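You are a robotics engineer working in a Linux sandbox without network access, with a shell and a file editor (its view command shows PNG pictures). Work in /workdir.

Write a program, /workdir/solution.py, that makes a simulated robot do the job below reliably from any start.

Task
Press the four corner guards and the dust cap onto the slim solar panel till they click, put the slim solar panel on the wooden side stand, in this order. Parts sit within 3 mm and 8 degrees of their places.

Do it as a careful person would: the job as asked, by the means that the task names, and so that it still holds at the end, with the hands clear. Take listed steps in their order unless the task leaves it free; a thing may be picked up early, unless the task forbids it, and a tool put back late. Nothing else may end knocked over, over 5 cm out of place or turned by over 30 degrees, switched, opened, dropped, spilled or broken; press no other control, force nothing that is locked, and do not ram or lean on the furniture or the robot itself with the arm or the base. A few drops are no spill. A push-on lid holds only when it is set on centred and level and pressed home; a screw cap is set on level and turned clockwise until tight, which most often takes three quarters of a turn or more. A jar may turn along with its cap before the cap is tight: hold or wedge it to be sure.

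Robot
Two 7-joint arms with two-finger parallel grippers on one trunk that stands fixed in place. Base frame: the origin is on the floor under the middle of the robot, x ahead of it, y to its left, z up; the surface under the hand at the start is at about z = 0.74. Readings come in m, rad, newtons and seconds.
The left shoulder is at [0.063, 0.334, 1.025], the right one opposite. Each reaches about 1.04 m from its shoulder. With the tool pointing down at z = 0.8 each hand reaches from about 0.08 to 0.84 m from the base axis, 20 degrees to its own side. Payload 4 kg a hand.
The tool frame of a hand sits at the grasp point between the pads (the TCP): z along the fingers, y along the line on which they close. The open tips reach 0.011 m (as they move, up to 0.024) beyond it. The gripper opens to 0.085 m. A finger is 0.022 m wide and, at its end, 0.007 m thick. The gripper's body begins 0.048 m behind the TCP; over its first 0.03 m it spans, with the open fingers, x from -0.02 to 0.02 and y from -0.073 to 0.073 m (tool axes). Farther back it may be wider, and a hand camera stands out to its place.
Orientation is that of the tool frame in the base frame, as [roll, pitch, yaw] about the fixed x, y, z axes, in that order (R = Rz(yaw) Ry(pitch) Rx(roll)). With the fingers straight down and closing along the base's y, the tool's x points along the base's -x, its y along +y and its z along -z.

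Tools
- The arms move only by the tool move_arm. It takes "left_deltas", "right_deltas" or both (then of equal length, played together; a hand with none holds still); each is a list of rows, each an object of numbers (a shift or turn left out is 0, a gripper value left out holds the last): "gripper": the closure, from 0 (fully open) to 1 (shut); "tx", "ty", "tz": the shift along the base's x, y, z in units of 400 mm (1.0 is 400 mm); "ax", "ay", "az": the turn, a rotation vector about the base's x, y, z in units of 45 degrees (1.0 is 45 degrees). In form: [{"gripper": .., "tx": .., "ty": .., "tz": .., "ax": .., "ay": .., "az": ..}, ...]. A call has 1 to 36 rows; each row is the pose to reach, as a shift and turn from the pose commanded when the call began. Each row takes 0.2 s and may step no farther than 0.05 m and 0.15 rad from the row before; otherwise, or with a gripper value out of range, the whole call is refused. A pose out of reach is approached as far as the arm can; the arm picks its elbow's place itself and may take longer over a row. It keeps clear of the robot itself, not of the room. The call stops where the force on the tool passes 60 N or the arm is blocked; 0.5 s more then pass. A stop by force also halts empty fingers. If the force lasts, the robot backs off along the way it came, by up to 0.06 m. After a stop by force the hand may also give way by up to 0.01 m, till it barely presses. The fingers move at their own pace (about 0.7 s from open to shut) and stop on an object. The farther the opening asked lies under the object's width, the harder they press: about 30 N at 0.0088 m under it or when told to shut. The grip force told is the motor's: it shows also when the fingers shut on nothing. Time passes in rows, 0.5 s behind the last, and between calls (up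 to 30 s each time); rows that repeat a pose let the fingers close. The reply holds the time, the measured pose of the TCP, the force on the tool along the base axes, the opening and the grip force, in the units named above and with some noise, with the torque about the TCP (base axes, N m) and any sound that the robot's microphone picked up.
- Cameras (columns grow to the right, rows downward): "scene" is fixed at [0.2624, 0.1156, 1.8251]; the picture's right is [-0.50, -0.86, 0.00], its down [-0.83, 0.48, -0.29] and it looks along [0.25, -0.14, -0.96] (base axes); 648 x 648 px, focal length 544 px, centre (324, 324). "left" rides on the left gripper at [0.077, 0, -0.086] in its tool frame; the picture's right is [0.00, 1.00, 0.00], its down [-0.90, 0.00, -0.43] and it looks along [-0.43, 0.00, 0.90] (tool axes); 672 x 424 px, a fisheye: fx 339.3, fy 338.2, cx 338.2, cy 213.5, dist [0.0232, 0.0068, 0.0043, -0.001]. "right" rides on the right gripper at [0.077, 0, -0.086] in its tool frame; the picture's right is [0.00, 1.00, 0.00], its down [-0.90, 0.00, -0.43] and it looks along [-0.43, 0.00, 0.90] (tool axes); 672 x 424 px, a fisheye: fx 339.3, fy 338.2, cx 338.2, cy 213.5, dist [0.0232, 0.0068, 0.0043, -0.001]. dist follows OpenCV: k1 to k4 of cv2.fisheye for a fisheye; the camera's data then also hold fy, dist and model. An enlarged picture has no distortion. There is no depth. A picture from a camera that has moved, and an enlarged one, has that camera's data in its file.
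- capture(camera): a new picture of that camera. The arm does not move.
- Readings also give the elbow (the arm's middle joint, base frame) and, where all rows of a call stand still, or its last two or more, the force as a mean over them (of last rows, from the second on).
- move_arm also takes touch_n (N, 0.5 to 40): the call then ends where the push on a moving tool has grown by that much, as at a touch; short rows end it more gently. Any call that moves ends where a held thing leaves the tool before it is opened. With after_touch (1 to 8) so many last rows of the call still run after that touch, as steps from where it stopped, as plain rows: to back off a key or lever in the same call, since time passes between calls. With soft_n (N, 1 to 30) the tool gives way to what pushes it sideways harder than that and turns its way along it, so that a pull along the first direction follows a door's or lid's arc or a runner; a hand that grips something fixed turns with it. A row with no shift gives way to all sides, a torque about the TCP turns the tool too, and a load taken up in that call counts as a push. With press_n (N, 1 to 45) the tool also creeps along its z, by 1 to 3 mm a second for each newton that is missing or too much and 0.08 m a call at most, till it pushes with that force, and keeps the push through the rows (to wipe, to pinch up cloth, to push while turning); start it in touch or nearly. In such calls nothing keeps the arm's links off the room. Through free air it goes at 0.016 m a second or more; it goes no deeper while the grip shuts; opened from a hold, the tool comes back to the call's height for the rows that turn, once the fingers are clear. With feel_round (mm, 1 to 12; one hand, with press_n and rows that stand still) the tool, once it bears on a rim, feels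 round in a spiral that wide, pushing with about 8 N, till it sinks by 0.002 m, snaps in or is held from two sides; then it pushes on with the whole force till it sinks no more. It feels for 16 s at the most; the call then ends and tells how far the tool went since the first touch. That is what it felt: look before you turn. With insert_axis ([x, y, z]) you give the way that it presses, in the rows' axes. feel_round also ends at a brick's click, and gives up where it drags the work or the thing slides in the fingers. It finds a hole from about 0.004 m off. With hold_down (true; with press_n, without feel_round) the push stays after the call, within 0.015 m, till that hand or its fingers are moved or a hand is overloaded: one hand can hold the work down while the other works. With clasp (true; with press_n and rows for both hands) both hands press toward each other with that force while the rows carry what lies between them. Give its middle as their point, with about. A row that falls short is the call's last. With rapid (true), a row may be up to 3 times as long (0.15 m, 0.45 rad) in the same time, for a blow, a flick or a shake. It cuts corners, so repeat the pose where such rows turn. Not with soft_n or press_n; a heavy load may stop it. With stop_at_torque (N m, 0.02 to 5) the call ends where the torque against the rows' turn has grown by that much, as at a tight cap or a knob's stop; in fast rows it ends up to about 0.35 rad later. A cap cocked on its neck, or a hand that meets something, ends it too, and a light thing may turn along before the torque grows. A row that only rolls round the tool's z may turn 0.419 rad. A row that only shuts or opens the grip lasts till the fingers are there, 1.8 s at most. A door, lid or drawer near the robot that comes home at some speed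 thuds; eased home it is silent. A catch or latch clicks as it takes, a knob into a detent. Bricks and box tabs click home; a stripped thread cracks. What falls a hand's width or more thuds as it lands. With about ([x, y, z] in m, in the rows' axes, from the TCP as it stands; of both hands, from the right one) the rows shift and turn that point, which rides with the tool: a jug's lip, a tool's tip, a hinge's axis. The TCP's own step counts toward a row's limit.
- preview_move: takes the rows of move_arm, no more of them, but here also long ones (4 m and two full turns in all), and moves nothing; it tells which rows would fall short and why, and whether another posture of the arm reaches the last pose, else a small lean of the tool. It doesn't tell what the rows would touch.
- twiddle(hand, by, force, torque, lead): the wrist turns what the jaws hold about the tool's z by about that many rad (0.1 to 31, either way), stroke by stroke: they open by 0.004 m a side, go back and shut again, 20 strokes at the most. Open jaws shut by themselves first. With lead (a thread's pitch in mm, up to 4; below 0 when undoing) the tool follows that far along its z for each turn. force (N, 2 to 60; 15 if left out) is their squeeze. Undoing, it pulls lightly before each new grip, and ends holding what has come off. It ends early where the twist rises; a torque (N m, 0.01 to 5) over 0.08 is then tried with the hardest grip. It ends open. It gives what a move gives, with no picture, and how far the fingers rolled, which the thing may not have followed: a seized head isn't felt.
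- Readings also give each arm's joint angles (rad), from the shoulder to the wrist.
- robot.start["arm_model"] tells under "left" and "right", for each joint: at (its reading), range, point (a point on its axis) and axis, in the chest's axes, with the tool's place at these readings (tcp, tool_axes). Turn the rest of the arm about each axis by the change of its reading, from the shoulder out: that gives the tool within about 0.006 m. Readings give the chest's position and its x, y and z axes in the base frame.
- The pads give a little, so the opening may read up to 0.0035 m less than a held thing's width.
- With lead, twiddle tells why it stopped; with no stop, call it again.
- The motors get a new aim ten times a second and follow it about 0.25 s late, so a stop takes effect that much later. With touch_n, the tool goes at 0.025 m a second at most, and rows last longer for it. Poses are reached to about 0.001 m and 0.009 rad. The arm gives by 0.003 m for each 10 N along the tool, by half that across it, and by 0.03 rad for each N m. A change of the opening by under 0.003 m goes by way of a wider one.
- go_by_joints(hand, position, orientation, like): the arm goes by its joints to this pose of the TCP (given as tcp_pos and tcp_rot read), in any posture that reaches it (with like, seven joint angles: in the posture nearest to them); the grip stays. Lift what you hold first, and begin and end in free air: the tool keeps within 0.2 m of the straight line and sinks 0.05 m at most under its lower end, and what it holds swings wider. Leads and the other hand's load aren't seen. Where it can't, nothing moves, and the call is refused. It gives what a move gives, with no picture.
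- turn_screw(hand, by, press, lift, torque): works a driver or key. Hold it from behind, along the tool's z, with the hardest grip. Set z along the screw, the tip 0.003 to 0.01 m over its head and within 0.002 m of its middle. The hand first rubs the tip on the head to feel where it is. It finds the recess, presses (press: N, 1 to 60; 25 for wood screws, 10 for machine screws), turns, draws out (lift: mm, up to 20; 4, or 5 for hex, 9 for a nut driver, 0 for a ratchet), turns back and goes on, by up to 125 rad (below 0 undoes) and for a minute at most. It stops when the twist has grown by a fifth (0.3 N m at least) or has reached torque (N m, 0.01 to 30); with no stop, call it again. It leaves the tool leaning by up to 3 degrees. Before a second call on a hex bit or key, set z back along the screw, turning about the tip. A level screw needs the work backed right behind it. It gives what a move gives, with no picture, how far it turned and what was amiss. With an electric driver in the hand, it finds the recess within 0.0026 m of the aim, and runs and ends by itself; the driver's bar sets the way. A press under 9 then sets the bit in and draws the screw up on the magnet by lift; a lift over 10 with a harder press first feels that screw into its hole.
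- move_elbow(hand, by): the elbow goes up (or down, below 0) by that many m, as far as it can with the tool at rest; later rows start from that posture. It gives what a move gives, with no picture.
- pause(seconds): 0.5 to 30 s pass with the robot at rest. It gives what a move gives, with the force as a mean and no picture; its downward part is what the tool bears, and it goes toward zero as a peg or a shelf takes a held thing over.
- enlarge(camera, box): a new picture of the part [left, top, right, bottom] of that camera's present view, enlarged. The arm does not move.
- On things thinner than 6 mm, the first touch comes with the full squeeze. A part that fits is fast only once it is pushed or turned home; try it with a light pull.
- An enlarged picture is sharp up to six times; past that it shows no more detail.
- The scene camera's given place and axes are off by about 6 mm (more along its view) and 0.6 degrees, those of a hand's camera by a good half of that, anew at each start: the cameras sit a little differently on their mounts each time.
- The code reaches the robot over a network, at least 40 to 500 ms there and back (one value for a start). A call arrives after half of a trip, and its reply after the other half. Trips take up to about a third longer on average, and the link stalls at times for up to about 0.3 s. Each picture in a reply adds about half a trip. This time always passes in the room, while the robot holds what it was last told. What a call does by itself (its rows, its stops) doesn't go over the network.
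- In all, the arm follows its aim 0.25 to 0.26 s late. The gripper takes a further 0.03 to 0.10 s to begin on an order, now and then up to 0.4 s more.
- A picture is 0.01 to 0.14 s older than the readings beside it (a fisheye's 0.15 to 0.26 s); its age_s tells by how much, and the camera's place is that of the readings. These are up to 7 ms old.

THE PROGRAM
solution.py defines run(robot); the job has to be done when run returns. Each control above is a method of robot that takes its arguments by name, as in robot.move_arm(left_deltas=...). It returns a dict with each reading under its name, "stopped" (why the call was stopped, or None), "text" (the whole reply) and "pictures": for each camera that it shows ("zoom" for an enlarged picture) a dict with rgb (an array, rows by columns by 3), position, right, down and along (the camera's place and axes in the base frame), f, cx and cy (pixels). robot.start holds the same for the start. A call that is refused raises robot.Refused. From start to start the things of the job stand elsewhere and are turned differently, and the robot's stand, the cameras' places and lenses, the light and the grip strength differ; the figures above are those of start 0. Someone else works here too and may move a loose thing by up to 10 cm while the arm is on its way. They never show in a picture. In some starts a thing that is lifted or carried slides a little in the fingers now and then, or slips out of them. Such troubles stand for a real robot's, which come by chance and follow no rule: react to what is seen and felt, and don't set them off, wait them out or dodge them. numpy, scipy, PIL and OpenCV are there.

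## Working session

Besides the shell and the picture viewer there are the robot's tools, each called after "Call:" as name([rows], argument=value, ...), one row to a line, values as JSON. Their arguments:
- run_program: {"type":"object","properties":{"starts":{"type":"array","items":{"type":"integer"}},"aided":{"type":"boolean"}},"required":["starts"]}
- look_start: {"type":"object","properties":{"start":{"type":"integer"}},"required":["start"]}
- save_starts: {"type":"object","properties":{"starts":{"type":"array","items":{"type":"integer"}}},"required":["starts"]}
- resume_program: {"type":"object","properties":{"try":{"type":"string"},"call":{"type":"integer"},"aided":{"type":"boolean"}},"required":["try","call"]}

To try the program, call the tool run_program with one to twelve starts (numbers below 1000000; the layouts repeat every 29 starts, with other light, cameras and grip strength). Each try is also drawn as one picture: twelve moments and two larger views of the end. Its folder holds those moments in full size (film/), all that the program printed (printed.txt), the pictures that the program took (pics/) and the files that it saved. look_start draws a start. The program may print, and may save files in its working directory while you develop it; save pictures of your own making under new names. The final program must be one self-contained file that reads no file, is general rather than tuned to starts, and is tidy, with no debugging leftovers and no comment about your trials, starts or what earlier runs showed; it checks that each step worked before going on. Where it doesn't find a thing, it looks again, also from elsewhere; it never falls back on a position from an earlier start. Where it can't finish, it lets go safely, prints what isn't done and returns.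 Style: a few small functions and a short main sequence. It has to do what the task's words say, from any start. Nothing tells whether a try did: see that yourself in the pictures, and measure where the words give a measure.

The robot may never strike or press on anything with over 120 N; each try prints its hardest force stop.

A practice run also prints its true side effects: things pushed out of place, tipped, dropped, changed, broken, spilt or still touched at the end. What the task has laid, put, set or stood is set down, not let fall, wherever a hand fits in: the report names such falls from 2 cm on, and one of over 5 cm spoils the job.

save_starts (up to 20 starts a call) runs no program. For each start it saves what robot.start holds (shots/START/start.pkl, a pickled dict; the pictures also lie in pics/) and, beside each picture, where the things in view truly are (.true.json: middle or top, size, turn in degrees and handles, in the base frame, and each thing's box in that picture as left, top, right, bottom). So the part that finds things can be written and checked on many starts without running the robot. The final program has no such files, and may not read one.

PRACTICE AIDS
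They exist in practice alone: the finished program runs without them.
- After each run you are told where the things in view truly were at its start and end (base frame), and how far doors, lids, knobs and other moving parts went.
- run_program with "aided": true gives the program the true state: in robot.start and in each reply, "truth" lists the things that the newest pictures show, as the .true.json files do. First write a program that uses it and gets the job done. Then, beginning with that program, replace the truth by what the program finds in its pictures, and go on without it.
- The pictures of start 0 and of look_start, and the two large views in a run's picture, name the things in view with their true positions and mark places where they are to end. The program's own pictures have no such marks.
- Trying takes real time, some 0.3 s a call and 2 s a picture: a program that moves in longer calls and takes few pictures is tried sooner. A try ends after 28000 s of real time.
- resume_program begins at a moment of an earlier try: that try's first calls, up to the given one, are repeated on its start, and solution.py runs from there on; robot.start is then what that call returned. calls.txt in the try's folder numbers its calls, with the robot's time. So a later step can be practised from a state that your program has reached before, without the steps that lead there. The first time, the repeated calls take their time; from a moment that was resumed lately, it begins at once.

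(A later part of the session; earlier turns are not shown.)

View /workdir/v/a.png

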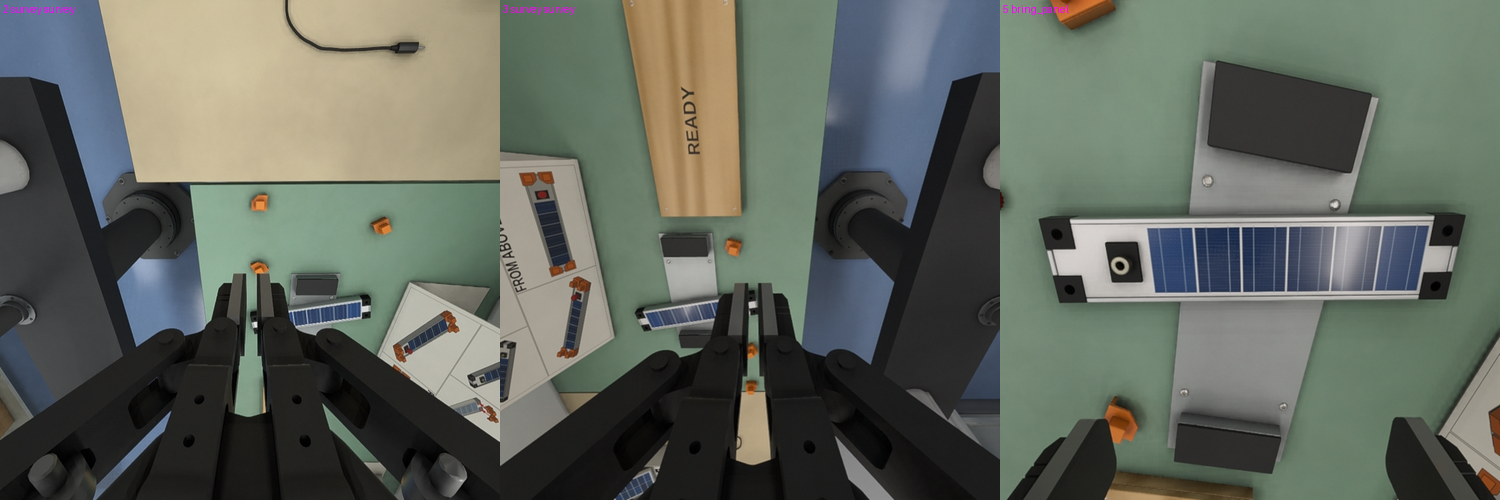

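```bash
cd /workdir && wc -l dev/p*.py && cat dev/p1_geometry.py && cat dev/p3_motion.py
```

```text
  221 dev/p1_geometry.py
  260 dev/p2_vision.py
  137 dev/p3_motion.py
  363 dev/p4_job.py
   13 dev/press.py
  994 total
"""Press four corner guards and a dust cap onto a slim solar panel, then lay it on the wooden stand.

The hand cameras find everything. Each is calibrated on the panel before its hand does fine work.
The panel is assembled on the two rubber pads of the fixture, which bear its corners.
Poses are 4 x 4 matrices in metres; the outlines of things are written in millimetres.
"""
from collections import namedtuple
from contextlib import suppress
from itertools import product

import cv2
import numpy as np
from numpy.linalg import inv, norm
from scipy.optimize import least_squares
from scipy.spatial import ConvexHull
from scipy.spatial.transform import Rotation

MM = 0.001
TABLE = 0.74
SHELF = TABLE + 0.024       # top of the rubber pads, and of the wooden stand
THICKNESS = 0.016           # of the panel; its pose lies in the middle of its upper face
OVER_PARTS = TABLE + 0.04   # the panel passes over all else at this height
OVER_PANEL = TABLE + 0.07   # and so do fingertips and small parts at this one
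REACH = 0.718               # from shoulder to wrist
WRIST = 0.31                # from wrist to TCP
LEANS = (-0.6, 1.0)         # how far a hand can lean at the table, with its camera down and up
ATTEMPTS = 15


class Retry(Exception):
    """A step did not go as planned."""


# ---------------------------------------------------------------- geometry

def frame(place=(0, 0, 0), turn=(0, 0, 0)):
    pose = np.eye(4)
    pose[:3, :3], pose[:3, 3] = Rotation.from_rotvec(turn).as_matrix(), place
    return pose


def flat(place, yaw):
    return frame(place, (0, 0, yaw))


def apply(pose, points):
    return np.asarray(points) @ pose[:3, :3].T + pose[:3, 3]


def raised(pose, by):
    return frame((0, 0, by)) @ pose


def turn_of(pose):
    return Rotation.from_matrix(pose[:3, :3]).as_rotvec()


def heading(pose):
    return np.arctan2(pose[1, 0], pose[0, 0])


def tilt(pose):
    return np.arccos(np.clip(pose[2, 2], -1, 1))


def gap(a, b):
    """Distance and angle between two poses."""
    return norm((a - b)[:3, 3]), norm(turn_of(a @ inv(b)))


def wrap(angle):
    return (angle + np.pi) % (2 * np.pi) - np.pi


def hand_pose(place, yaw, lean=(0, 0)):
    """Fingers down, turned by yaw, then leaned by a level rotation vector."""
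    return frame(place, (*lean, 0)) @ flat((0, 0, 0), yaw) @ frame(turn=(0, np.pi, 0))


def yaw_and_lean(pose):
    up = -pose[:3, 2]
    lean = np.array([-up[1], up[0]]) / np.sinc(np.arccos(min(up[2], 1)) / np.pi)
    x = (frame(turn=(*-lean, 0)) @ pose)[:3, 0]
    return np.arctan2(-x[1], -x[0]), lean


def adjust(misfit, freedom, tolerance):
    """Robust fit of small motions. freedom: the expected mm and degrees along each motion's axes."""
    freedom = np.ravel(freedom)
    free = np.flatnonzero(freedom)

    def motions(x):
        steps = np.bincount(free, x, len(freedom)).reshape(-1, 6)
        return [frame(s[:3] * MM, np.radians(s[3:])) for s in steps]

    def errors(x):
        e = misfit(*motions(x))
        robust = np.sign(e) * tolerance * np.sqrt(np.log1p((e / tolerance) ** 2))
        return np.r_[robust, 0.06 * np.sqrt(len(e)) * x / freedom[free]]

    best = motions(least_squares(errors, np.zeros(len(free)), max_nfev=25, ftol=1e-4).x)
    return best, np.abs(misfit(*best))


# ---------------------------------------------------------------- shapes

def prism(outline, bottom, top):
    return np.array([(x, y, z) for x, y in outline for z in (bottom, top)]) * MM


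def box(x0, x1, y0, y1, bottom, top):
    return prism([(x0, y0), (x1, y0), (x1, y1), (x0, y1)], bottom, top)


def circle(radius, count=24):
    angles = np.linspace(0, 2 * np.pi, count, endpoint=False)
    return radius * np.c_[np.cos(angles), np.sin(angles)]


def mirrored(x0, x1, y0, y1):
    return [(s * x0, s * x1, t * y0, t * y1) for s, t in product((-1, 1), repeat=2)]


def placed(pose, shape):
    return [apply(pose, piece) for piece in shape]


def bottom(pose, shape):
    return apply(pose, np.vstack(shape))[:, 2].min()


def separation(a, b):
    """At least this much room lies between two convex hulls."""
    return max((p.points @ q.equations[:, :3].T + q.equations[:, 3]).min(0).max() for p, q in ((a, b), (b, a)))


def tip_reach(width):
    """How far the fingertips stand beyond the TCP at this opening."""
    return np.sqrt(0.05715 ** 2 - (width / 2 - 0.0052) ** 2) - 0.033


def gripper_shape(width):
    """Convex pieces in the tool frame."""
    tip, half = tip_reach(width) / MM, width / 2 / MM
    pieces = [box(-24, 24, -36, 36, -62, -48)]
    for s in (-1, 1):
        pieces += [box(-11, 11, s * half, s * (half + 7), tip - 38, tip),
                   box(-11, 11, s * half, s * (half + 14), tip - 45, tip - 8),
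                   np.vstack([box(-19, 19, s * (half - 2), s * (half + 30), tip - 45, tip - 36),
                              box(-20, 20, s * 8, s * 73, -62, -58)])]
    return pieces


WRIST_SHAPE = [box(20, 100, -22, 22, -112, -64), box(0, 90, -48, 48, -190, -140), prism(circle(50, 8), -330, -80)]

# The origin of a small part lies under it, on the axis of its pin or bore. A guard's walls face +x and +y.
# hold: height of the fingertips on it; rise: by how much more they must stay up when the hand lies level;
# lead: offset from which its walls slide up to the panel's corner.
Part = namedtuple('Part', 'name colour shape width hold rise turns lead seats')
GUARD = Part('corner guard', 'orange',
             [prism([(13.5, 13.5), (-15.9, 13.5), (-15.9, -4), (-4, -15.9), (13.5, -15.9)], 12, 14.1),
              box(10.7, 13.5, -15.9, 13.5, 0, 12), box(-15.9, 13.5, 10.7, 13.5, 0, 12), prism(circle(3, 8), 2, 12),
              np.vstack([box(-7.7, 7.7, -7, 7, 14, 27.9), box(-7, 7, -7.7, 7.7, 14, 27.9),
                         box(-7, 7, -7, 7, 14, 28.6)])],
             0.016, 0.0158, 0.0115, 4, (0.0015, 0.0015, 0),
             [flat((0.13 * u, 0.019 * v, -0.0117), np.arctan2(v, u) - np.pi / 4)
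              for u, v in product((-1, 1), repeat=2)])
CAP = Part('dust cap', 'red',
           [prism(circle(9.3), 0, 9), np.vstack([prism(circle(9.2), 0, 14.6), prism(circle(8), 0, 15.8)])],
           0.0186, 0.004, 0.004, 12, (0, 0, 0), [frame((0.088, 0, 0.0033))])
PANEL = Part('solar panel', 'blue', [box(-143, 143, -29, 29, -16, 0)], 0.058, -0.0135, 0.011, 2, None, [])

LOOSE_SHAPE = [np.vstack([prism(circle(24, 8), 0, 15), prism(circle(15, 8), 0, 30)])]

# A pattern is a thing seen from above: (weight, colours, rectangles). The panel's connector is at its +x end.
PANEL_PATTERN = [(0.25, 'blue', [(-115, 68, -20, 20)]),
                 (0.2, 'dark orange', mirrored(121, 139, 10, 28)),
                 (0.12, 'dark red', [(78, 98, -13, 13)]),
                 (0.08, 'pale orange', mirrored(121, 137, 0, 7)),
                 (0.15, 'pale', [(102, 116, -26, 26), (-114, 114, 24, 28), (-114, 114, -28, -24)]),
                 (0.1, 'green wood', [(-140, 140, 50, 95)]),
                 (0.1, 'green wood', [(-140, 140, -95, -50)])]
Furniture = namedtuple('Furniture', 'name least_score shape pattern')
FIXTURE = Furniture('fixture', 0.6, [box(s * 108, s * 152, -45, 45, -24, 0) for s in (-1, 1)],
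                    [(0.35, 'dark', mirrored(112, 148, 34, 43)),
                     (0.2, 'dark orange', mirrored(122, 148, 10, 34)),
                     (0.25, 'pale blue', mirrored(0, 105, 0, 40)),
                     (0.2, 'green pale', mirrored(153, 165, 0, 44) + mirrored(108, 152, 47, 60))])
STAND = Furniture('stand', 0.72, [box(-160, 160, -80, 80, -24, 0)],
                  [(0.1, 'wood', mirrored(0, 153, 40, 73)),
                   (0.45, 'wood orange pale', mirrored(0, 153, 55, 73) + mirrored(125, 153, 40, 73)),
                   (0.45, 'green dark', mirrored(0, 157, 77, 97) + mirrored(157, 177, 0, 77))])
LEAFLET = Furniture('leaflet', 0.7, [np.vstack([box(-5, 195, -215, 215, 0, 5), box(135, 195, -215, 215, 260, 270)])],
                    [(0.45, 'pale', [(4, 18, -205, 205)]),
                     (0.35, 'green', [(-16, -4, -205, 205)]),
                     (0.2, 'green', [(-5, 15, 222, 240), (-5, 15, -240, -222)])])


def panel_edges():
    """Points on the panel's dark-to-bright edges, the way across them, and the dark side's height."""
    rows = []

    def line(start, end, across, step, count=8):
        rows.extend((*p, -1, *across, 0, step) for p in np.linspace(start, end, count))

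    for s in (-1, 1):
        line((-113, 22.2 * s), (66, 22.2 * s), (0, s), 0, 30)
        line((79, 14 * s), (97, 14 * s), (0, s), 3)
        line((-23.55 + 93.95 * s, -19), (-23.55 + 93.95 * s, 19), (s, 0), 0, 12)
        line((88 + 11 * s, -11), (88 + 11 * s, 11), (s, 0), 3)
        for e in (-1, 1):
            line((120 * e, 11 * s), (120 * e, 23 * s), (-e, 0), 1)
            line((122 * e, 9 * s), (134 * e, 9 * s), (0, -s), 1)
            rows.extend((130 * e + 3.65 * x, 19 * s + 3.65 * y, 0, x, y, 0, 0) for x, y in circle(1, 12))
    rows = np.array(rows)
    return rows[:, :3] * MM, rows[:, 3:6], rows[:, 6] * MM


PANEL_EDGES = panel_edges()




# ---------------------------------------------------------------- motion

class Arm:
    """One arm with its camera. aim is the commanded pose, load the held part and the hand's pose on it."""

    def __init__(self, robot, side):
        model = robot.start['arm_model'][side]
        self.robot, self.side, self.sign = robot, side, 1 if side == 'left' else -1
        self.shoulder = np.add(model['point'][1], robot.start['chest position'])
        self.roll_sign = -np.sign(np.dot(model['axis'][6], model['tool_axes'][2]))
        self.read(robot.start)
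        self.aim, self.load = self.pose, None
        self.lens = robot.start['pictures'][side]
        self.mount = inv(self.pose) @ camera_pose(self.lens)
        self.correction, self.calibrated, self.balance = np.eye(4), False, np.ones(3, np.float32)

    def read(self, reply):
        turn = Rotation.from_euler('xyz', reply[f'{self.side}_tcp_rot']).as_rotvec()
        self.pose = frame(reply[f'{self.side}_tcp_pos'], turn)
        self.push, self.width = reply[f'{self.side}_ft_force'][2], reply[f'{self.side}_gripper_width']
        self.roll = self.roll_sign * reply[f'{self.side}_joint angles'][6]
        self.clicked = any(sound in reply.get('text', '') for sound in ('snap', 'click'))

    def easy_yaw(self, place):
        """The yaw at which the wrist is in the middle of its range."""
        return np.arctan2(*(place - self.shoulder)[1::-1]) + np.pi

    def roll_at(self, pose):
        return wrap(yaw_and_lean(pose)[0] - self.easy_yaw(pose[:3, 3]))

    def stretch(self, pose):
        return norm(apply(pose, (0, 0, -WRIST)) - self.shoulder)

    def reaches(self, pose):
        return self.stretch(pose) < REACH

    def holds(self, part):
        return abs(self.width - part.width) < 0.007

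    def path(self, goal, step):
        """Poses along the straight way to a goal, turning the way that the wrist allows."""
        start, end = (np.r_[p[:3, 3], np.hstack(yaw_and_lean(p))] for p in (self.aim, goal))
        start[3] = self.easy_yaw(start[:3]) + self.roll + wrap(self.roll_at(self.aim) - self.roll)
        turn = wrap(end[3] - start[3])
        end[3] = start[3] + turn if abs(turn) < 0.2 else self.easy_yaw(end[:3]) + self.roll_at(goal)
        count = int(max(norm((end - start)[:3]) / step, norm((end - start)[3:]) / 0.14)) + 1
        return [hand_pose(p[:3], p[3], p[4:]) for p in np.linspace(start, end, count + 1)[1:]]

    def move(self, goal, width=None, step=0.04, hold=0, **touch):
        """Goes to a pose. With touch_n, tells whether a touch ended the move."""
        path, way = self.path(goal, step) + [goal] * hold, (goal - self.aim)[:3, 3]
        grip = {} if width is None else {'gripper': float(np.clip(1 - width / 0.085, 0, 1))}
        for poses in (path[i:i + 36] for i in range(0, len(path), 36)):
            steps = [np.r_[(p - self.aim)[:3, 3] / 0.4, turn_of(p @ inv(self.aim)) / (np.pi / 4)] for p in poses]
            rows = [dict(zip(('tx', 'ty', 'tz', 'ax', 'ay', 'az'), s.tolist()), **grip) for s in steps]
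            reply = self.robot.move_arm(**{f'{self.side}_deltas': rows}, **touch)
            self.read(reply)
            self.aim = poses[-1]
            if reply['stopped'] and touch:
                self.aim = frame(way * (way @ (self.pose - goal)[:3, 3]) / (way @ way)) @ goal
                return True
            if reply['stopped'] or gap(self.pose, self.aim)[0] > 0.02:
                self.aim = self.pose
                raise Retry(f'the {self.side} arm stopped short: {reply["stopped"]}')
        return False

    def shift(self, by, **options):
        return self.move(frame(by) @ self.aim, **options)

    def grip(self, width):
        self.move(self.aim, width, hold=1)

    def feel(self):
        """Feels round for the hole under the held part, and pushes it in."""
        self.read(self.robot.move_arm(**{f'{self.side}_deltas': [{'tz': 0}] * 3}, press_n=16, feel_round=3))
        self.aim = self.pose

    def settle(self, goal):
        """Goes to a pose and takes out what is left of the error."""
        if gap(goal, self.pose)[0] > 0.004:
            self.move(goal, step=0.02)
        for _ in range(4):
            distance, angle = gap(goal, self.pose)
            if distance < 0.0007 and angle < 0.01:
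                return
            error = 0.6 * turn_of(inv(self.pose) @ goal) * (angle > 0.01)
            self.move(frame(0.6 * (goal - self.pose)[:3, 3]) @ self.aim @ frame(turn=error))
        if gap(goal, self.pose)[0] > 0.003:
            raise Retry(f'the {self.side} hand does not reach its place')

    def lifted(self, pose):
        """The pose, raised if need be so that hand and load pass over everything on the table."""
        part, grasp = self.load or (None, None)
        low = bottom(pose @ inv(grasp), part.shape) if part else bottom(pose, gripper_shape(0.03))
        return raised(pose, max(0, (OVER_PARTS if part is PANEL else OVER_PANEL) - low))

    def rise(self):
        if self.lifted(self.aim)[2, 3] > self.aim[2, 3] + 0.001:
            self.move(self.lifted(self.aim), step=0.015)

    def passes(self, leaflet, goal):
        """Whether hand and load keep clear of the leaflet on the straight way to a goal."""
        shape = gripper_shape(0.085) + WRIST_SHAPE + (placed(inv(self.load[1]), self.load[0].shape) if self.load else [])
        obstacle = ConvexHull(apply(leaflet, LEAFLET.shape[0]))
        return all(separation(ConvexHull(piece), obstacle) > 0.02
                   for pose in self.path(goal, 0.04) for piece in placed(pose, shape))

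    def travel(self, goal, leaflet, width=None):
        """Goes up and across to over the goal, if need be by way of the room in front of the leaflet."""
        self.rise()
        goal = self.lifted(goal)
        for pose in (self.aim, goal):
            if leaflet is not None and not self.passes(leaflet, goal):
                self.move(frame(-leaflet[:3, 0] * max(0, apply(inv(leaflet), pose[:3, 3])[0] + 0.16)) @ pose)
        self.move(goal, width, hold=2)

    def viewpoint(self, point, yaw, distance, slant=-0.2):
        """The hand's pose from which the camera sees a point at this slant, leaning outward as far as needed."""
        outward = (point - self.shoulder)[:2] / norm((point - self.shoulder)[:2])
        seen = self.mount[:3, 3] + distance * np.array([np.sin(slant), 0, np.cos(slant)])
        poses = [hand_pose(point, yaw, a * outward[::-1] * (1, -1)) @ frame(-seen) for a in np.arange(0, 0.7, 0.05)]
        return next(filter(self.reaches, poses), poses[-1])

    def look(self, points=None):
        """An enlarged view of these points, or else a wide one."""
        size = np.array(self.lens['rgb'].shape[1::-1])
        corners = np.r_[0.13 * size[0], 0, 0.87 * size[0], size[1]]
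        if points is not None:
            local = apply(inv(self.pose @ self.mount), points)
            matrix = np.array([[self.lens['f'], 0, self.lens['cx']], [0, self.lens['fy'], self.lens['cy']], [0, 0, 1]])
            rays = local[None, :, :2] / np.maximum(local[:, 2:], 0.01)
            pixels = np.clip(cv2.fisheye.distortPoints(rays, matrix, np.array(self.lens['dist']))[0], 0, size)
            corners = np.r_[pixels.min(0), pixels.max(0)]
        reply = self.robot.enlarge(camera=self.side, box=corners.astype(int).tolist())
        return View(reply['pictures']['zoom'], self)
```

```bash
cd /workdir && cat dev/p2_vision.py
```

```text
# ---------------------------------------------------------------- vision

COLOURS = 'unseen green pale dark blue wood orange red'.split()
MAT = np.array([130, 165, 140], np.float32)


def camera_pose(picture):
    axes = np.array([picture[key] for key in ('right', 'down', 'along')]).T
    return frame(picture['position'], Rotation.from_matrix(axes).as_rotvec())


def excess(rgb, a, b):
    return (rgb[..., a] - rgb[..., b]) / (rgb[..., a] + rgb[..., b] + 20)


class View:
    """An enlarged picture of a hand camera, balanced on the green mat."""

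    def __init__(self, picture, arm):
        self.f, self.centre = picture['f'], np.array([picture['cx'], picture['cy']]) - 0.5
        self.given = camera_pose(picture)
        self.pose = self.given @ arm.correction
        self.tool = self.given @ inv(arm.mount)
        self.gripper = placed(self.tool, gripper_shape(arm.width))
        rgb = picture['rgb'].astype(np.float32)
        mat = (excess(rgb, 1, 0) > 0.04) & (excess(rgb, 1, 2) > 0.02) & (rgb[..., 1] > 70)
        if mat.mean() > 0.15:
            arm.balance = MAT / np.median(rgb[mat], axis=0)
        self.rgb = rgb * arm.balance

    def project(self, points, pose=None):
        local = apply(inv(self.pose if pose is None else pose), points)
        return local[..., :2] / np.maximum(local[..., 2:], 0.001) * self.f + self.centre

    def ray(self, pixel):
        way = self.pose[:3, :3] @ (*(pixel - self.centre) / self.f, 1)
        return way / norm(way)

    def pixel_size(self, points):
        return (points - self.pose[:3, 3]) @ self.pose[:3, 2] / self.f

    def covered(self, pieces=(), margin=0.001):
        """Where the gripper or these convex pieces fill the picture."""
        mask = np.zeros(self.rgb.shape[:2], np.uint8)
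        for piece in [*self.gripper, *pieces]:
            hull = cv2.convexHull(np.clip(self.project(piece), -9999, 9999).astype(np.int32))
            cv2.fillConvexPoly(mask, hull, 1)
            cv2.polylines(mask, [hull], True, 1, int(np.clip(2 * margin / self.pixel_size(piece[0]), 1, 99)))
        return mask > 0

    def colours(self, hidden=()):
        """For each pixel its place in COLOURS."""
        rgb = cv2.GaussianBlur(self.rgb, (0, 0), 0.8)
        warm, yellow = excess(rgb, 0, 1), excess(rgb, 1, 2)
        tests = {'unseen': self.covered(hidden, 0.004),
                 'red': (warm > 0.16) & (yellow < 0.16),
                 'orange': (warm > 0.17) | (excess(rgb, 0, 2) > 0.3),
                 'blue': (excess(rgb, 2, 0) > 0.13) & (yellow < -0.05),
                 'green': (warm < -0.06) & (yellow > 0.02) & (rgb[..., 1] > 70),
                 'dark': rgb.max(2) < 95,
                 'wood': yellow > 0.13}
        return np.select(list(tests.values()), [COLOURS.index(c) for c in tests], COLOURS.index('pale')).astype(np.uint8)


def sample(image, pixels, outside, interpolation=cv2.INTER_LINEAR):
    pixels = pixels.astype(np.float32)
    return cv2.remap(image, pixels[..., 0], pixels[..., 1], interpolation, borderValue=outside)


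def colour_map(views, centre, radius, cell, hidden=()):
    """The colours in the level plane round centre, each from the nearest camera that sees it."""
    steps = np.arange(-radius, radius, cell)
    points = np.stack(np.meshgrid(steps, steps, [0], indexing='ij'), -1)[:, :, 0] + centre
    colours, nearest = np.zeros(points.shape[:2], np.uint8), np.full(points.shape[:2], np.inf)
    for view in views:
        seen = sample(view.colours(hidden), view.project(points), 0, cv2.INTER_NEAREST)
        distance = np.where(seen > 0, norm(points - view.pose[:3, 3], axis=2), np.inf)
        colours, nearest = np.where(distance < nearest, seen, colours), np.minimum(distance, nearest)
    return points, colours


def among(colours, names):
    return np.isin(colours, [COLOURS.index(name) for name in names.split()])


def pattern_scores(colours, pattern, yaw, cell):
    steps = np.arange(-int(0.245 / cell), int(0.245 / cell) + 1) * cell / MM
    x, y = np.meshgrid(steps, steps, indexing='ij')
    u, v = x * np.cos(yaw) + y * np.sin(yaw), y * np.cos(yaw) - x * np.sin(yaw)
    scores = 1
    for weight, names, rectangles in pattern:
        inside = np.any([((u - a) * (u - b) <= 0) & ((v - c) * (v - d) <= 0) for a, b, c, d in rectangles], 0)
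        kernel = (inside / max(inside.sum(), 1)).astype(np.float32)
        share = cv2.filter2D(among(colours, names).astype(np.float32), -1, kernel, borderType=cv2.BORDER_CONSTANT)
        scores = scores * (0.95 * share + 0.05) ** weight
    return scores


def find_pattern(views, pattern, centre, radius, span=np.pi, yaw=0):
    """The level pose, at the height of centre, where a pattern fits best, and its score from 0 to 1."""
    for cell, step in ((0.005, 0.09), (0.002, 0.02)):
        points, colours = colour_map(views, centre, radius + 0.25, cell)
        allowed = norm(points - centre, axis=2) < radius
        found = []
        for angle in yaw + np.arange(-span, span, step):
            scores = cv2.blur(pattern_scores(colours, pattern, angle, cell), (3, 3)) * allowed
            found.append((scores.max(), angle, points.reshape(-1, 3)[scores.argmax()]))
        score, yaw, centre = max(found, key=lambda f: f[0])
        radius, span = 0.012, 0.08
    return flat(centre, yaw), score


def find_furniture(views, thing, centre, radius, span=np.pi / 2):
    pose, score = find_pattern(views, thing.pattern, centre, radius, span)
    if score < thing.least_score:
        raise Retry(f'the {thing.name} is not in sight')
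    return pose


def find_blobs(views, part, centre, radius, hidden):
    """The places on the table round centre that show the colour and rough size of a part."""
    cell, size = 0.002, np.ptp(np.vstack(part.shape), axis=0)[0] ** 2
    points, colours = colour_map(views, (*centre, TABLE + 0.014), radius, cell, hidden)
    count, blobs = cv2.connectedComponents(among(colours, 'orange red').astype(np.uint8))
    places = []
    for blob in (blobs == i for i in range(1, count)):
        if 0.25 < blob.sum() * cell ** 2 / size < 4 and among(colours[blob], part.colour).mean() > 0.5:
            place = np.array([*points[blob].mean(0)[:2], TABLE])
            if norm(place[:2] - centre) < radius and all(norm(place - other) > 0.025 for other in places):
                places.append(place)
    return places


def match_edges(view, pose, reach):
    """Looks across each of the panel's edges for its rise in brightness, up to reach mm off."""
    points, across, steps = PANEL_EDGES
    from_dark_side = ((apply(inv(pose), view.pose[:3, 3]) - points) * across).sum(1) < 0
    points = points + np.outer(steps * from_dark_side, (0, 0, 1))
    at, ahead, aside = (view.project(apply(pose, points + MM * d)) for d in (0, across, np.cross(across, (0, 0, 1))))
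    normal = (aside - at)[:, ::-1] * (1, -1) / norm(aside - at, axis=1)[:, None]
    normal *= np.sign(((ahead - at) * normal).sum(1))[:, None]
    size = np.abs(view.pixel_size(apply(pose, points))) / MM
    ramp = np.linspace(-1, 1, 41)
    offsets = ramp * np.maximum(reach / size, 3)[:, None]
    path = at[:, None] + offsets[..., None] * normal[:, None]
    blur = max(0.7, reach / np.median(size) / 12)
    grey = cv2.GaussianBlur(view.rgb[..., 0] ** 2, (0, 0), blur)
    grey[view.covered() | (excess(view.rgb, 0, 1) > 0.14)] = np.nan
    rise = np.subtract(*(sample(grey, path + s * blur * normal[:, None], np.nan) for s in (1.5, -1.5)))
    visible = np.isfinite(rise).all(1)
    rise = np.nan_to_num(rise)
    best = (rise * (1 - 0.4 * ramp ** 2)).argmax(1)[:, None]
    peak = np.take_along_axis(rise, best, 1)
    weight = np.maximum(rise - 0.6 * peak, 0) * (abs(offsets - np.take_along_axis(offsets, best, 1)) < 2.5 * blur) + 1e-9
    pixels = at + normal * np.average(offsets, 1, weight)[:, None]
    found = visible & (peak[:, 0] > 500) & (abs(ramp[best[:, 0]]) < 1)

    def misfit(panel, camera=None):
        return ((view.project(apply(panel, points[found]), camera) - pixels[found]) * normal[found]).sum(1) * size[found]

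    return misfit, visible, found


def fit_panel(view, pose, freedom, reaches=(6, 5, 3, 2, 1)):
    """The panel's pose refined on its edges, and the share of its sides or ends that is where it should be."""
    for reach in reaches:
        misfit, visible, found = match_edges(view, pose, reach)
        if found.sum() < 25:
            return pose, 0
        (motion,), errors = adjust(lambda m: misfit(pose @ m), freedom, reach / 4)
        pose = pose @ motion
    found[found] = errors < max(0.5, view.pixel_size(pose[:3, 3]) / MM)
    return pose, min((found & facing).sum() / max((visible & facing).sum(), 10) for facing in abs(PANEL_EDGES[1].T[:2]) > 0.8)


def resting(pose):
    """The panel's pose with its lower end on the table or the shelf, and level unless it clearly is not."""
    if abs(pose[2, 0]) < 0.03 and abs(pose[2, 1]) < 0.06:
        pose = flat(pose[:3, 3], heading(pose))
    low = pose[2, 3] - THICKNESS - 0.14 * abs(pose[2, 0])
    return raised(pose, min((TABLE + 0.002 - low, SHELF - low), key=abs))


def find_panel(view, near):
    """The panel's pose as this view shows it, whichever way round it lies, on the table or higher."""
    guesses = [find_pattern([view], PANEL_PATTERN, (*near[:2, 3], z + THICKNESS), 0.03, 0.2, heading(near) + flip)[0]
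               for z, flip in product((TABLE + 0.002, SHELF), (0, np.pi))]
    pose, share = max((fit_panel(view, guess, (20, 20, 20, 3, 10, 10)) for guess in [near, *guesses]), key=lambda f: f[1])
    if share < 0.7:
        raise Retry('the panel is not where it was seen')
    return pose


def camera_correction(views, poses):
    """The change to the camera's mount by which all views agree on the resting panel, and the panel's pose."""
    misfits, panel = [match_edges(view, pose, 1)[0] for view, pose in zip(views, poses)], resting(poses[0])
    (motion, correction), errors = adjust(
        lambda m, c: np.concatenate([misfit(panel @ m, view.given @ c) for view, misfit in zip(views, misfits)]),
        [(500, 500, 0, 0, 0, 500), (50, 50, 50, 5, 5, 5)], 3)
    if np.median(errors) > 0.35:
        raise Retry('the views of the panel disagree')
    return correction, panel @ motion


def outline(view, near, hidden):
    """Pixels on the free border of the orange or red patch nearest to a point."""
    rgb = cv2.GaussianBlur(view.rgb, (0, 0), 1)
    patch = (excess(rgb, 0, 1) > 0.06) & (excess(rgb, 0, 2) > 0.12)
    patch = cv2.morphologyEx(patch.astype(np.uint8), cv2.MORPH_CLOSE, cv2.getStructuringElement(cv2.MORPH_ELLIPSE, (13, 13)))
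    borders = [c for c in cv2.findContours(patch, cv2.RETR_EXTERNAL, cv2.CHAIN_APPROX_NONE)[0] if len(c) > 150]
    if not borders:
        return np.empty((0, 2))
    border = max(borders, key=lambda c: cv2.pointPolygonTest(c, tuple(view.project(near)), True))[:, 0]
    inner = (border > 2).all(1) & (border < np.array(patch.shape[::-1]) - 3).all(1)
    border = border[inner & ~view.covered(hidden)[border[:, 1], border[:, 0]]]
    return border[::len(border) // 200 + 1].astype(float)


def outline_misfit(view, shape, pose, pixels):
    """How many mm the pixels lie outside the outline of a shape."""
    distances = []
    for piece in shape:
        corners = view.project(apply(pose, piece))
        hull = corners[cv2.convexHull(corners.astype(np.float32), returnPoints=False)[:, 0]]
        sides = np.roll(hull, -1, 0) - hull
        normals = sides[:, ::-1] * (1, -1) / (norm(sides, axis=1)[:, None] + 1e-9)
        distances.append((pixels @ normals.T - (hull * normals).sum(1)).max(1))
    return (np.min(distances, 0) + 0.5) * view.pixel_size(pose[:3, 3]) / MM


def fit_part(sights, part, pose, freedom):
    """A part's pose refined on its outline in some views, and the mean error in mm."""
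    for tolerance in (3, 0.5):
        (motion,), errors = adjust(
            lambda m: np.concatenate([outline_misfit(view, part.shape, pose @ m, pixels) for view, pixels in sights]),
            freedom, tolerance)
        pose = pose @ motion
    return pose, errors.mean()


def middle_of(sights):
    """Where the rays through the middles of the outlines meet; for one ray, just over the table."""
    weights = [np.eye(3) - np.outer(*[view.ray(pixels.mean(0))] * 2) for view, pixels in sights] + [np.diag((0, 0, 0.001))]
    points = [view.pose[:3, 3] for view, _ in sights] + [(0, 0, TABLE + 0.014)]
    return np.linalg.solve(sum(weights), sum(weight @ point for weight, point in zip(weights, points)))


def find_upright(sights, part):
    """The best pose of a part that stands upright on the table, and its error."""
    place = (*middle_of(sights)[:2], TABLE)
    return min((fit_part(sights, part, flat(place, yaw), (20, 20, 0, 0, 0, 90 * (part is GUARD)))
                for yaw in (np.arange(8) * np.pi / 4 if part is GUARD else [0])), key=lambda fit: fit[1])


def find_tumbled(sights, part):
    """The best pose of a part that may lie any way up and at any height, and its error."""
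    middle, centred = middle_of(sights), frame(-np.vstack(part.shape).max(0) * (0, 0, 0.5))
    guesses = [frame(middle, turn) @ centred for turn in Rotation.random(2000, 0).as_rotvec()]
    guesses.sort(key=lambda pose: sum(outline_misfit(view, part.shape, pose, pixels[::4]).std() for view, pixels in sights))
    return min((fit_part(sights, part, pose, (20, 20, 20, 90, 90, 90)) for pose in guesses[:24]), key=lambda fit: fit[1])
```

```bash
cd /workdir && cat dev/p4_job.py
```

```text
# ---------------------------------------------------------------- the workplace

class Bench:
    """What is known of the table, and how far the job has come."""

    def __init__(self, robot):
        self.arms = [Arm(robot, side) for side in ('left', 'right')]
        self.mounted, self.loose, self.views = [], [], []
        self.poses, self.panel = {}, None

    def survey(self, attempt):
        """Finds everything from high above, from other places at each attempt."""
        self.views, aside = [], ((0, 0), (-0.05, -0.04), (0.03, 0.06))[attempt % 3]
        for x, y, z, yaw, width in ((0.5, 0.22, 1.15, 0, 0.085), (0.52, 0.3, 1.12, -np.pi / 2, 0.005)):
            for arm in sorted(self.arms, key=lambda a: a.aim[2, 3]):
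                self.go(arm, hand_pose((x + aside[0], (y + aside[1]) * arm.sign, z), yaw * arm.sign), width, alone=False)
            self.views += [arm.look() for arm in self.arms]
        for thing in (STAND, FIXTURE):
            self.poses[thing.name] = find_furniture(self.views, thing, (0.55, 0, SHELF), 0.55)
        x, y = self.poses['fixture'][:2, 3]
        self.poses['leaflet'] = find_furniture(self.views, LEAFLET, (x + 0.25, y, TABLE), 0.35, 0.6)
        self.panel, score = max((find_pattern(self.views, PANEL_PATTERN, (x, y, z + THICKNESS), 0.5)
                                 for z in (TABLE, SHELF)), key=lambda found: found[1])
        if score < 0.45:
            raise Retry('the panel is not in sight')
        self.loose = []
        hidden = self.pieces(LEAFLET, STAND)
        self.loose = [(part, place) for part in (GUARD, CAP) for place in find_blobs(self.views, part, (x, y), 0.55, hidden)
                      if all(norm(place[:2] - (self.panel @ seat)[:2, 3]) > 0.035 for _, seat in self.mounted)]

    def free_seats(self, part):
        return [seat for seat in part.seats if not any(seat is taken for _, taken in self.mounted)]

    def free_spot(self):
        """A bare place on the mat that both arms reach."""
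        middle = np.array([0.45, 0, TABLE])
        points, colours = colour_map(self.views, middle, 0.25, 0.005)
        bare = np.all([among(colours, 'green'), *(norm(points - place, axis=2) > 0.025 for _, place in self.loose)], 0)
        room = 0.005 * cv2.distanceTransform(bare.astype(np.uint8), cv2.DIST_L2, 3)
        return points.reshape(-1, 3)[np.argmax(np.minimum(room, 0.06) - 0.1 * norm(points - middle, axis=2))]

    def pieces(self, *furniture):
        """Convex pieces of this furniture and of the loose and the mounted parts."""
        things = ([(self.poses[thing.name], thing.shape) for thing in furniture]
                  + [(frame(place), LOOSE_SHAPE) for _, place in self.loose]
                  + [(self.panel @ seat, part.shape) for part, seat in self.mounted])
        return [piece for thing in things for piece in placed(*thing)]

    def easiest(self, options, width, drawback=lambda option: 0):
        """Of (arm, hand poses, ...) the one in reach with most room and least strain, or None."""
        obstacles = [ConvexHull(piece) for piece in self.pieces(LEAFLET, FIXTURE, STAND) + placed(self.panel, PANEL.shape)]
        scales = np.r_[0.012, np.full(len(obstacles) - 1, 0.003)]

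        def cost(option):
            arm, poses = option[:2]
            total = drawback(option) + 0.1 * np.ptp([arm.roll_at(pose) for pose in poses])
            for pose in poses:
                hand = [ConvexHull(piece) for piece in placed(pose, gripper_shape(width) + WRIST_SHAPE)]
                room = np.array([min(separation(piece, other) for piece in hand) for other in obstacles])
                total += 10 * np.exp(-room / scales).sum() + 3 * norm(yaw_and_lean(pose)[1])
                total += (arm.roll_at(pose) / 2.4) ** 8 + (0.33 / arm.stretch(pose)) ** 6
            return total

        return min((o for o in options if all(o[0].reaches(raised(p, 0.04)) for p in o[1])), key=cost, default=None)

    def go(self, arm, pose, width=None, alone=True):
        """Brings a hand over a pose, with the other one out of its way."""
        for other in self.arms:
            if alone and other is not arm:
                self.park(other)
        arm.travel(pose, self.poses.get('leaflet'), width)

    def park(self, arm):
        place = np.array([0.42, 0.45 * arm.sign, 1.08])
        if norm(arm.aim[:3, 3] - place) > 0.01:
            self.go(arm, hand_pose(place, arm.easy_yaw(place) + np.clip(arm.roll, -2, 2)), alone=False)


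# ---------------------------------------------------------------- looking closely

def view_from_side(bench, arm, pose, size, turn=0, distance=0.27, slant=-0.2):
    """A view of the panel or a support; with no turn, its length lies across the picture."""
    place, across = pose[:3, 3], heading(pose) + np.pi / 2
    yaw = arm.easy_yaw(place) + wrap(2 * (across - arm.easy_yaw(place))) / 2 + turn
    bench.go(arm, arm.viewpoint(place, yaw, distance, slant), 0.085)
    return arm.look(apply(pose, box(-size[0], size[0], -size[1], size[1], 0, 0)))


def calibrate(bench, arm):
    """Finds how the camera sits on its mount, from three views of the panel on the fixture."""
    views, poses, turn = [], [], np.copysign(np.pi / 2, arm.roll)
    for stance in ((turn, 0.25, -0.6), (0, 0.22, -0.2), (-turn, 0.25, -0.6)):
        views.append(view_from_side(bench, arm, bench.panel, (155, 40), *stance))
        poses.append(find_panel(views[-1], bench.panel))
    arm.correction, bench.panel = camera_correction(views, poses)
    arm.calibrated = True


def sight_part(bench, arm, place, slant, width):
    """A close view of a small part, and its outline there."""
    middle = place + (0, 0, 0.014)
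    poses = [arm.viewpoint(middle, arm.easy_yaw(place) + roll, 0.19, slant) for roll in (0, -0.8, 0.8, -1.6, 1.6)]
    choice = bench.easiest([(arm, [pose]) for pose in poses], width)
    bench.go(arm, choice[1][0] if choice else poses[0], width)
    view = arm.look(middle + box(-50, 50, -50, 50, 0, 0))
    return view, outline(view, middle, bench.pieces(STAND))


def locate_part(bench, arm, part, place):
    """The pose of a small part, from a second view as well if it is not upright; None if none is there."""
    sights = []
    for slant, width, find in ((-0.2, 0.04, find_upright), (-0.6, 0.085, find_tumbled)):
        sights.append(sight_part(bench, arm, place, slant, width))
        if len(sights[-1][1]) < 30:
            return None
        pose, error = find(sights, part)
        if error < 0.3:
            return pose


def locate_panel_end(bench, arm, seat, hand):
    """Measures the panel anew at the end where a seat is, with the hand turned as it will be there."""
    end = bench.panel @ frame((np.copysign(0.1, seat[0, 3]), 0, 0))
    bench.go(arm, arm.viewpoint(end[:3, 3], yaw_and_lean(hand)[0], 0.17))
    view = arm.look(apply(end, box(-70, 70, -40, 40, 0, 0)))
    pose, share = fit_panel(view, bench.panel, (20, 20, 0, 0, 0, 3), (4, 2, 1))
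    if share < 0.55 or gap(pose, bench.panel)[0] > 0.008:
        raise Retry('the panel has moved')
    bench.panel = pose


def check_grasp(bench, arm):
    """Measures how far the small part has slid in the fingers."""
    part, grasp = arm.load
    middle = apply(arm.pose @ inv(grasp), (0, 0, 0.012))
    view = arm.look(middle + box(-25, 25, -25, 25, -20, 20))
    pixels = outline(view, middle, bench.pieces(STAND))
    if len(pixels) < 30:
        raise Retry(f'the {part.name} is not seen in the fingers')
    freedom = abs(grasp[:3, :3]) @ (2 if part is GUARD else 0.3, 0.3, 3)
    pose, error = fit_part([(view, pixels)], part, view.tool @ inv(grasp), (*freedom, 0, 0, 0))
    if error > 0.7:
        raise Retry(f'the {part.name} does not sit well in the fingers')
    arm.load = part, inv(pose) @ view.tool


# ---------------------------------------------------------------- handling

def grasp_on(part, yaw, lean, depth=0):
    """The hand's pose on a part, its fingertips depth beyond the axis. A positive lean raises the camera."""
    tips = (-depth * np.sign(lean), 0, part.hold + part.rise * np.sin(min(abs(lean), np.pi / 2)))
    return flat((0, 0, 0), yaw) @ hand_pose(tips, 0) @ frame(turn=(0, lean, 0)) @ frame((0, 0, -tip_reach(part.width)))


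def grasps(part, leans=(0, 0.12, 0.24, 0.36)):
    return [grasp_on(part, yaw, lean) for lean in leans for yaw in np.linspace(0, 2 * np.pi, part.turns, endpoint=False)]


def tipped_grasps(part, pose):
    """Grasps that close level and across the axis of a tipped part, as deep as the table allows."""
    uphill, floor = np.arctan2(pose[2, 1], pose[2, 0]), bottom(pose, part.shape) + 0.0015
    found = []
    for lean in np.arange(-2.2, 2.3, 0.2):
        options = (grasp_on(part, uphill + np.pi * (lean < 0), lean, depth) for depth in np.arange(6, -3, -2) * MM)
        found += [g for g in options if bottom(pose @ g, gripper_shape(part.width) + WRIST_SHAPE) > floor][:1]
    return found


def most_upright(grasp):
    """The turn that a part so held keeps when it is set down, as the hand can lean only so far."""
    lean = np.arctan2(grasp[2, 0], -grasp[2, 2])
    return frame(turn=grasp[:3, 1] * (np.clip(lean, *LEANS) - lean))


def opening(part):
    return part.width + (0.018 if part is PANEL else 0.012)


def pick(bench, arm, part, pose, grasp):
    way = (pose @ grasp)[:3, 2] * 0.022
    bench.go(arm, frame(-way) @ pose @ grasp, opening(part))
    arm.settle(frame(-way) @ pose @ grasp)
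    if arm.shift(way, step=0.005, touch_n=5):
        raise Retry(f'the fingers met something on their way to the {part.name}')
    arm.grip(0)
    if not arm.holds(part):
        raise Retry(f'the fingers missed the {part.name}')
    arm.load = part, grasp @ frame((inv(pose @ grasp) @ arm.pose)[:3, 3] * (1, 0, 1))
    arm.rise()


def release(arm):
    arm.load = None
    arm.grip(arm.width + 0.01)
    arm.rise()


def set_down(bench, arm, pose):
    """Lowers the load to a pose till it bears on something, and lets go."""
    goal = pose @ arm.load[1]
    bench.go(arm, goal)
    arm.settle(raised(goal, 0.014))
    arm.shift((0, 0, -0.02), step=0.003, touch_n=5)
    release(arm)


def set_aside(bench, arm):
    """Stands the held small part on a bare place."""
    spot, (part, grasp) = bench.free_spot(), arm.load
    stance = raised(most_upright(grasp), -bottom(most_upright(grasp), part.shape))
    poses = [flat(spot, yaw) @ stance for yaw in np.arange(12) * np.pi / 6]
    plan = bench.easiest([(arm, [pose @ grasp], pose) for pose in poses], opening(part),
                         lambda option: 0.2 * abs(arm.roll_at(option[1][0])))
    if plan is None:
        raise Retry('no bare place is in reach')
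    set_down(bench, arm, plan[2])
    bench.loose.append((part, spot))


def press(bench, arm, seat):
    """Slides the held part up to its seat and pushes it down; tells whether it clicked."""
    arm.move(raised(bench.panel @ seat @ arm.load[1], 0.026), step=0.02, hold=2)
    check_grasp(bench, arm)
    part, grasp = arm.load
    home = bench.panel @ seat @ grasp
    arm.settle(frame((bench.panel @ seat)[:3, :3] @ part.lead) @ raised(home, 0.015))
    arm.shift((0, 0, -0.004))
    arm.settle(raised(home, 0.011))
    for _ in range(15):
        if arm.clicked:
            break
        if arm.push > (4.5 if arm.pose[2, 3] > home[2, 3] + 0.005 else 18):
            arm.feel()
            break
        arm.shift((0, 0, -0.0015))
    if arm.clicked:
        arm.shift((0, 0, -0.002))
        return True
    arm.rise()
    return False


def let_go(bench):
    """Puts down what the hands still hold, and takes them clear."""
    for arm in bench.arms:
        part = arm.load[0] if arm.load and arm.holds(arm.load[0]) else None
        if part is PANEL:
            arm.shift((0, 0, -0.06), step=0.003, touch_n=5)
        elif part:
            set_aside(bench, arm)
        release(arm)


# ---------------------------------------------------------------- the steps of the job

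def plan_carry(bench, arms, support):
    goals = [raised(support, THICKNESS) @ flat((0, 0, 0), yaw) for yaw in (0, np.pi)]
    plan = bench.easiest([(arm, [bench.panel @ grasp, goal @ grasp], grasp, goal)
                          for arm, grasp, goal in product(arms, grasps(PANEL), goals)], opening(PANEL))
    if plan is None:
        raise Retry('the panel is out of reach')
    return plan


def bring_panel(bench, thing):
    """Lays the panel in the middle of the fixture or the stand, unless it is seen to lie there."""
    support = bench.poses[thing.name]
    arm = plan_carry(bench, bench.arms, support)[0]
    for _ in range(4):
        support = find_furniture([view_from_side(bench, arm, support, (230, 110))], thing, support[:3, 3], 0.11)
        bench.poses[thing.name] = support
        bench.panel = resting(find_panel(view_from_side(bench, arm, bench.panel, (165, 50)), bench.panel))
        ends = apply(inv(raised(support, THICKNESS)) @ bench.panel, [(-0.13, 0, 0), (0.13, 0, 0)])
        if (abs(abs(ends) - (0.13, 0, 0)) < (0.007, 0.009, 0.003)).all():
            return
        _, _, grasp, goal = plan_carry(bench, [arm], support)
        pick(bench, arm, PANEL, bench.panel, grasp)
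        set_down(bench, arm, goal)
        bench.panel = goal
    raise Retry(f'the panel does not come to rest on the {thing.name}')


def stand_anew(bench, part, pose):
    """Stands a small part that has tipped over, or is hard to reach, where either hand can take it."""
    ways = grasps(part) if tilt(pose) < 0.1 else tipped_grasps(part, pose)
    plan = bench.easiest([(arm, [pose @ grasp], grasp) for arm, grasp in product(bench.arms, ways)], opening(part),
                         lambda option: 7 * tilt(most_upright(option[2])))
    if plan is None:
        raise Retry(f'the {part.name} is out of reach')
    pick(bench, plan[0], part, pose, plan[2])
    set_aside(bench, plan[0])


def choose_job(bench, part):
    """The leftmost loose part's place, the arm for it, and the leftmost seat in that arm's reach, if any."""
    places = [place for kind, place in bench.loose if kind is part]
    if not places:
        raise Retry(f'no loose {part.name} is in sight')
    place = max(places, key=lambda p: p[1])
    arms = sorted(bench.arms, key=lambda arm: norm(arm.shoulder - place))
    for seat, arm in product(sorted(bench.free_seats(part), key=lambda s: -(bench.panel @ s)[1, 3]), arms):
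        if all(arm.reaches(raised(p @ grasps(part)[0], 0.05)) for p in (frame(place), bench.panel @ seat)):
            return place, arm, seat
    return place, arms[0], None


def mount_next(bench, part):
    """Presses one loose part into a free seat, or else stands it where that can be done."""
    place, arm, seat = choose_job(bench, part)
    bench.loose = [entry for entry in bench.loose if entry[1] is not place]
    pose = locate_part(bench, arm, part, place)
    if pose is None:
        return
    plan = seat is not None and tilt(pose) < 0.1 and bench.easiest(
        [(arm, [pose @ grasp, bench.panel @ seat @ flat((0, 0, 0), yaw) @ grasp], grasp, yaw)
         for grasp in grasps(part, [0]) for yaw in ([0] if part is GUARD else np.arange(4) * np.pi / 2)], opening(part))
    if not plan:
        return stand_anew(bench, part, pose)
    _, (_, hand), grasp, yaw = plan
    pick(bench, arm, part, pose, grasp)
    for _ in range(3):
        locate_panel_end(bench, arm, seat, hand)
        if press(bench, arm, seat @ flat((0, 0, 0), yaw)):
            bench.mounted.append((part, seat))
            return release(arm)
    raise Retry(f'the {part.name} does not click in')


def assemble(bench):
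    """Lays the panel on the fixture and presses on the guards, then the cap."""
    bring_panel(bench, FIXTURE)
    for arm in sorted(bench.arms, key=lambda a: a.aim[2, 3]):
        if not arm.calibrated:
            calibrate(bench, arm)
    for _ in range(ATTEMPTS):
        mount_next(bench, GUARD if bench.free_seats(GUARD) else CAP)
        if not bench.free_seats(CAP):
            return
    raise Retry('the parts do not all go on')


def run(robot):
    bench = Bench(robot)
    for attempt in range(ATTEMPTS):
        try:
            let_go(bench)
            bench.survey(attempt)
            if bench.free_seats(CAP):
                assemble(bench)
            bring_panel(bench, STAND)
            print('Done: all five parts have clicked in, and the panel lies on the stand.')
            break
        except (Retry, robot.Refused) as trouble:
            print(f'Looking again: {trouble}.')
    else:
        print(f'Not done: {len(bench.free_seats(GUARD))} corner guards and {len(bench.free_seats(CAP))} dust caps',
              'are still to be pressed on, and the panel is not seen to lie on the stand.')
    with suppress(Retry, robot.Refused):
        let_go(bench)
        for arm in bench.arms:
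            bench.park(arm)
```

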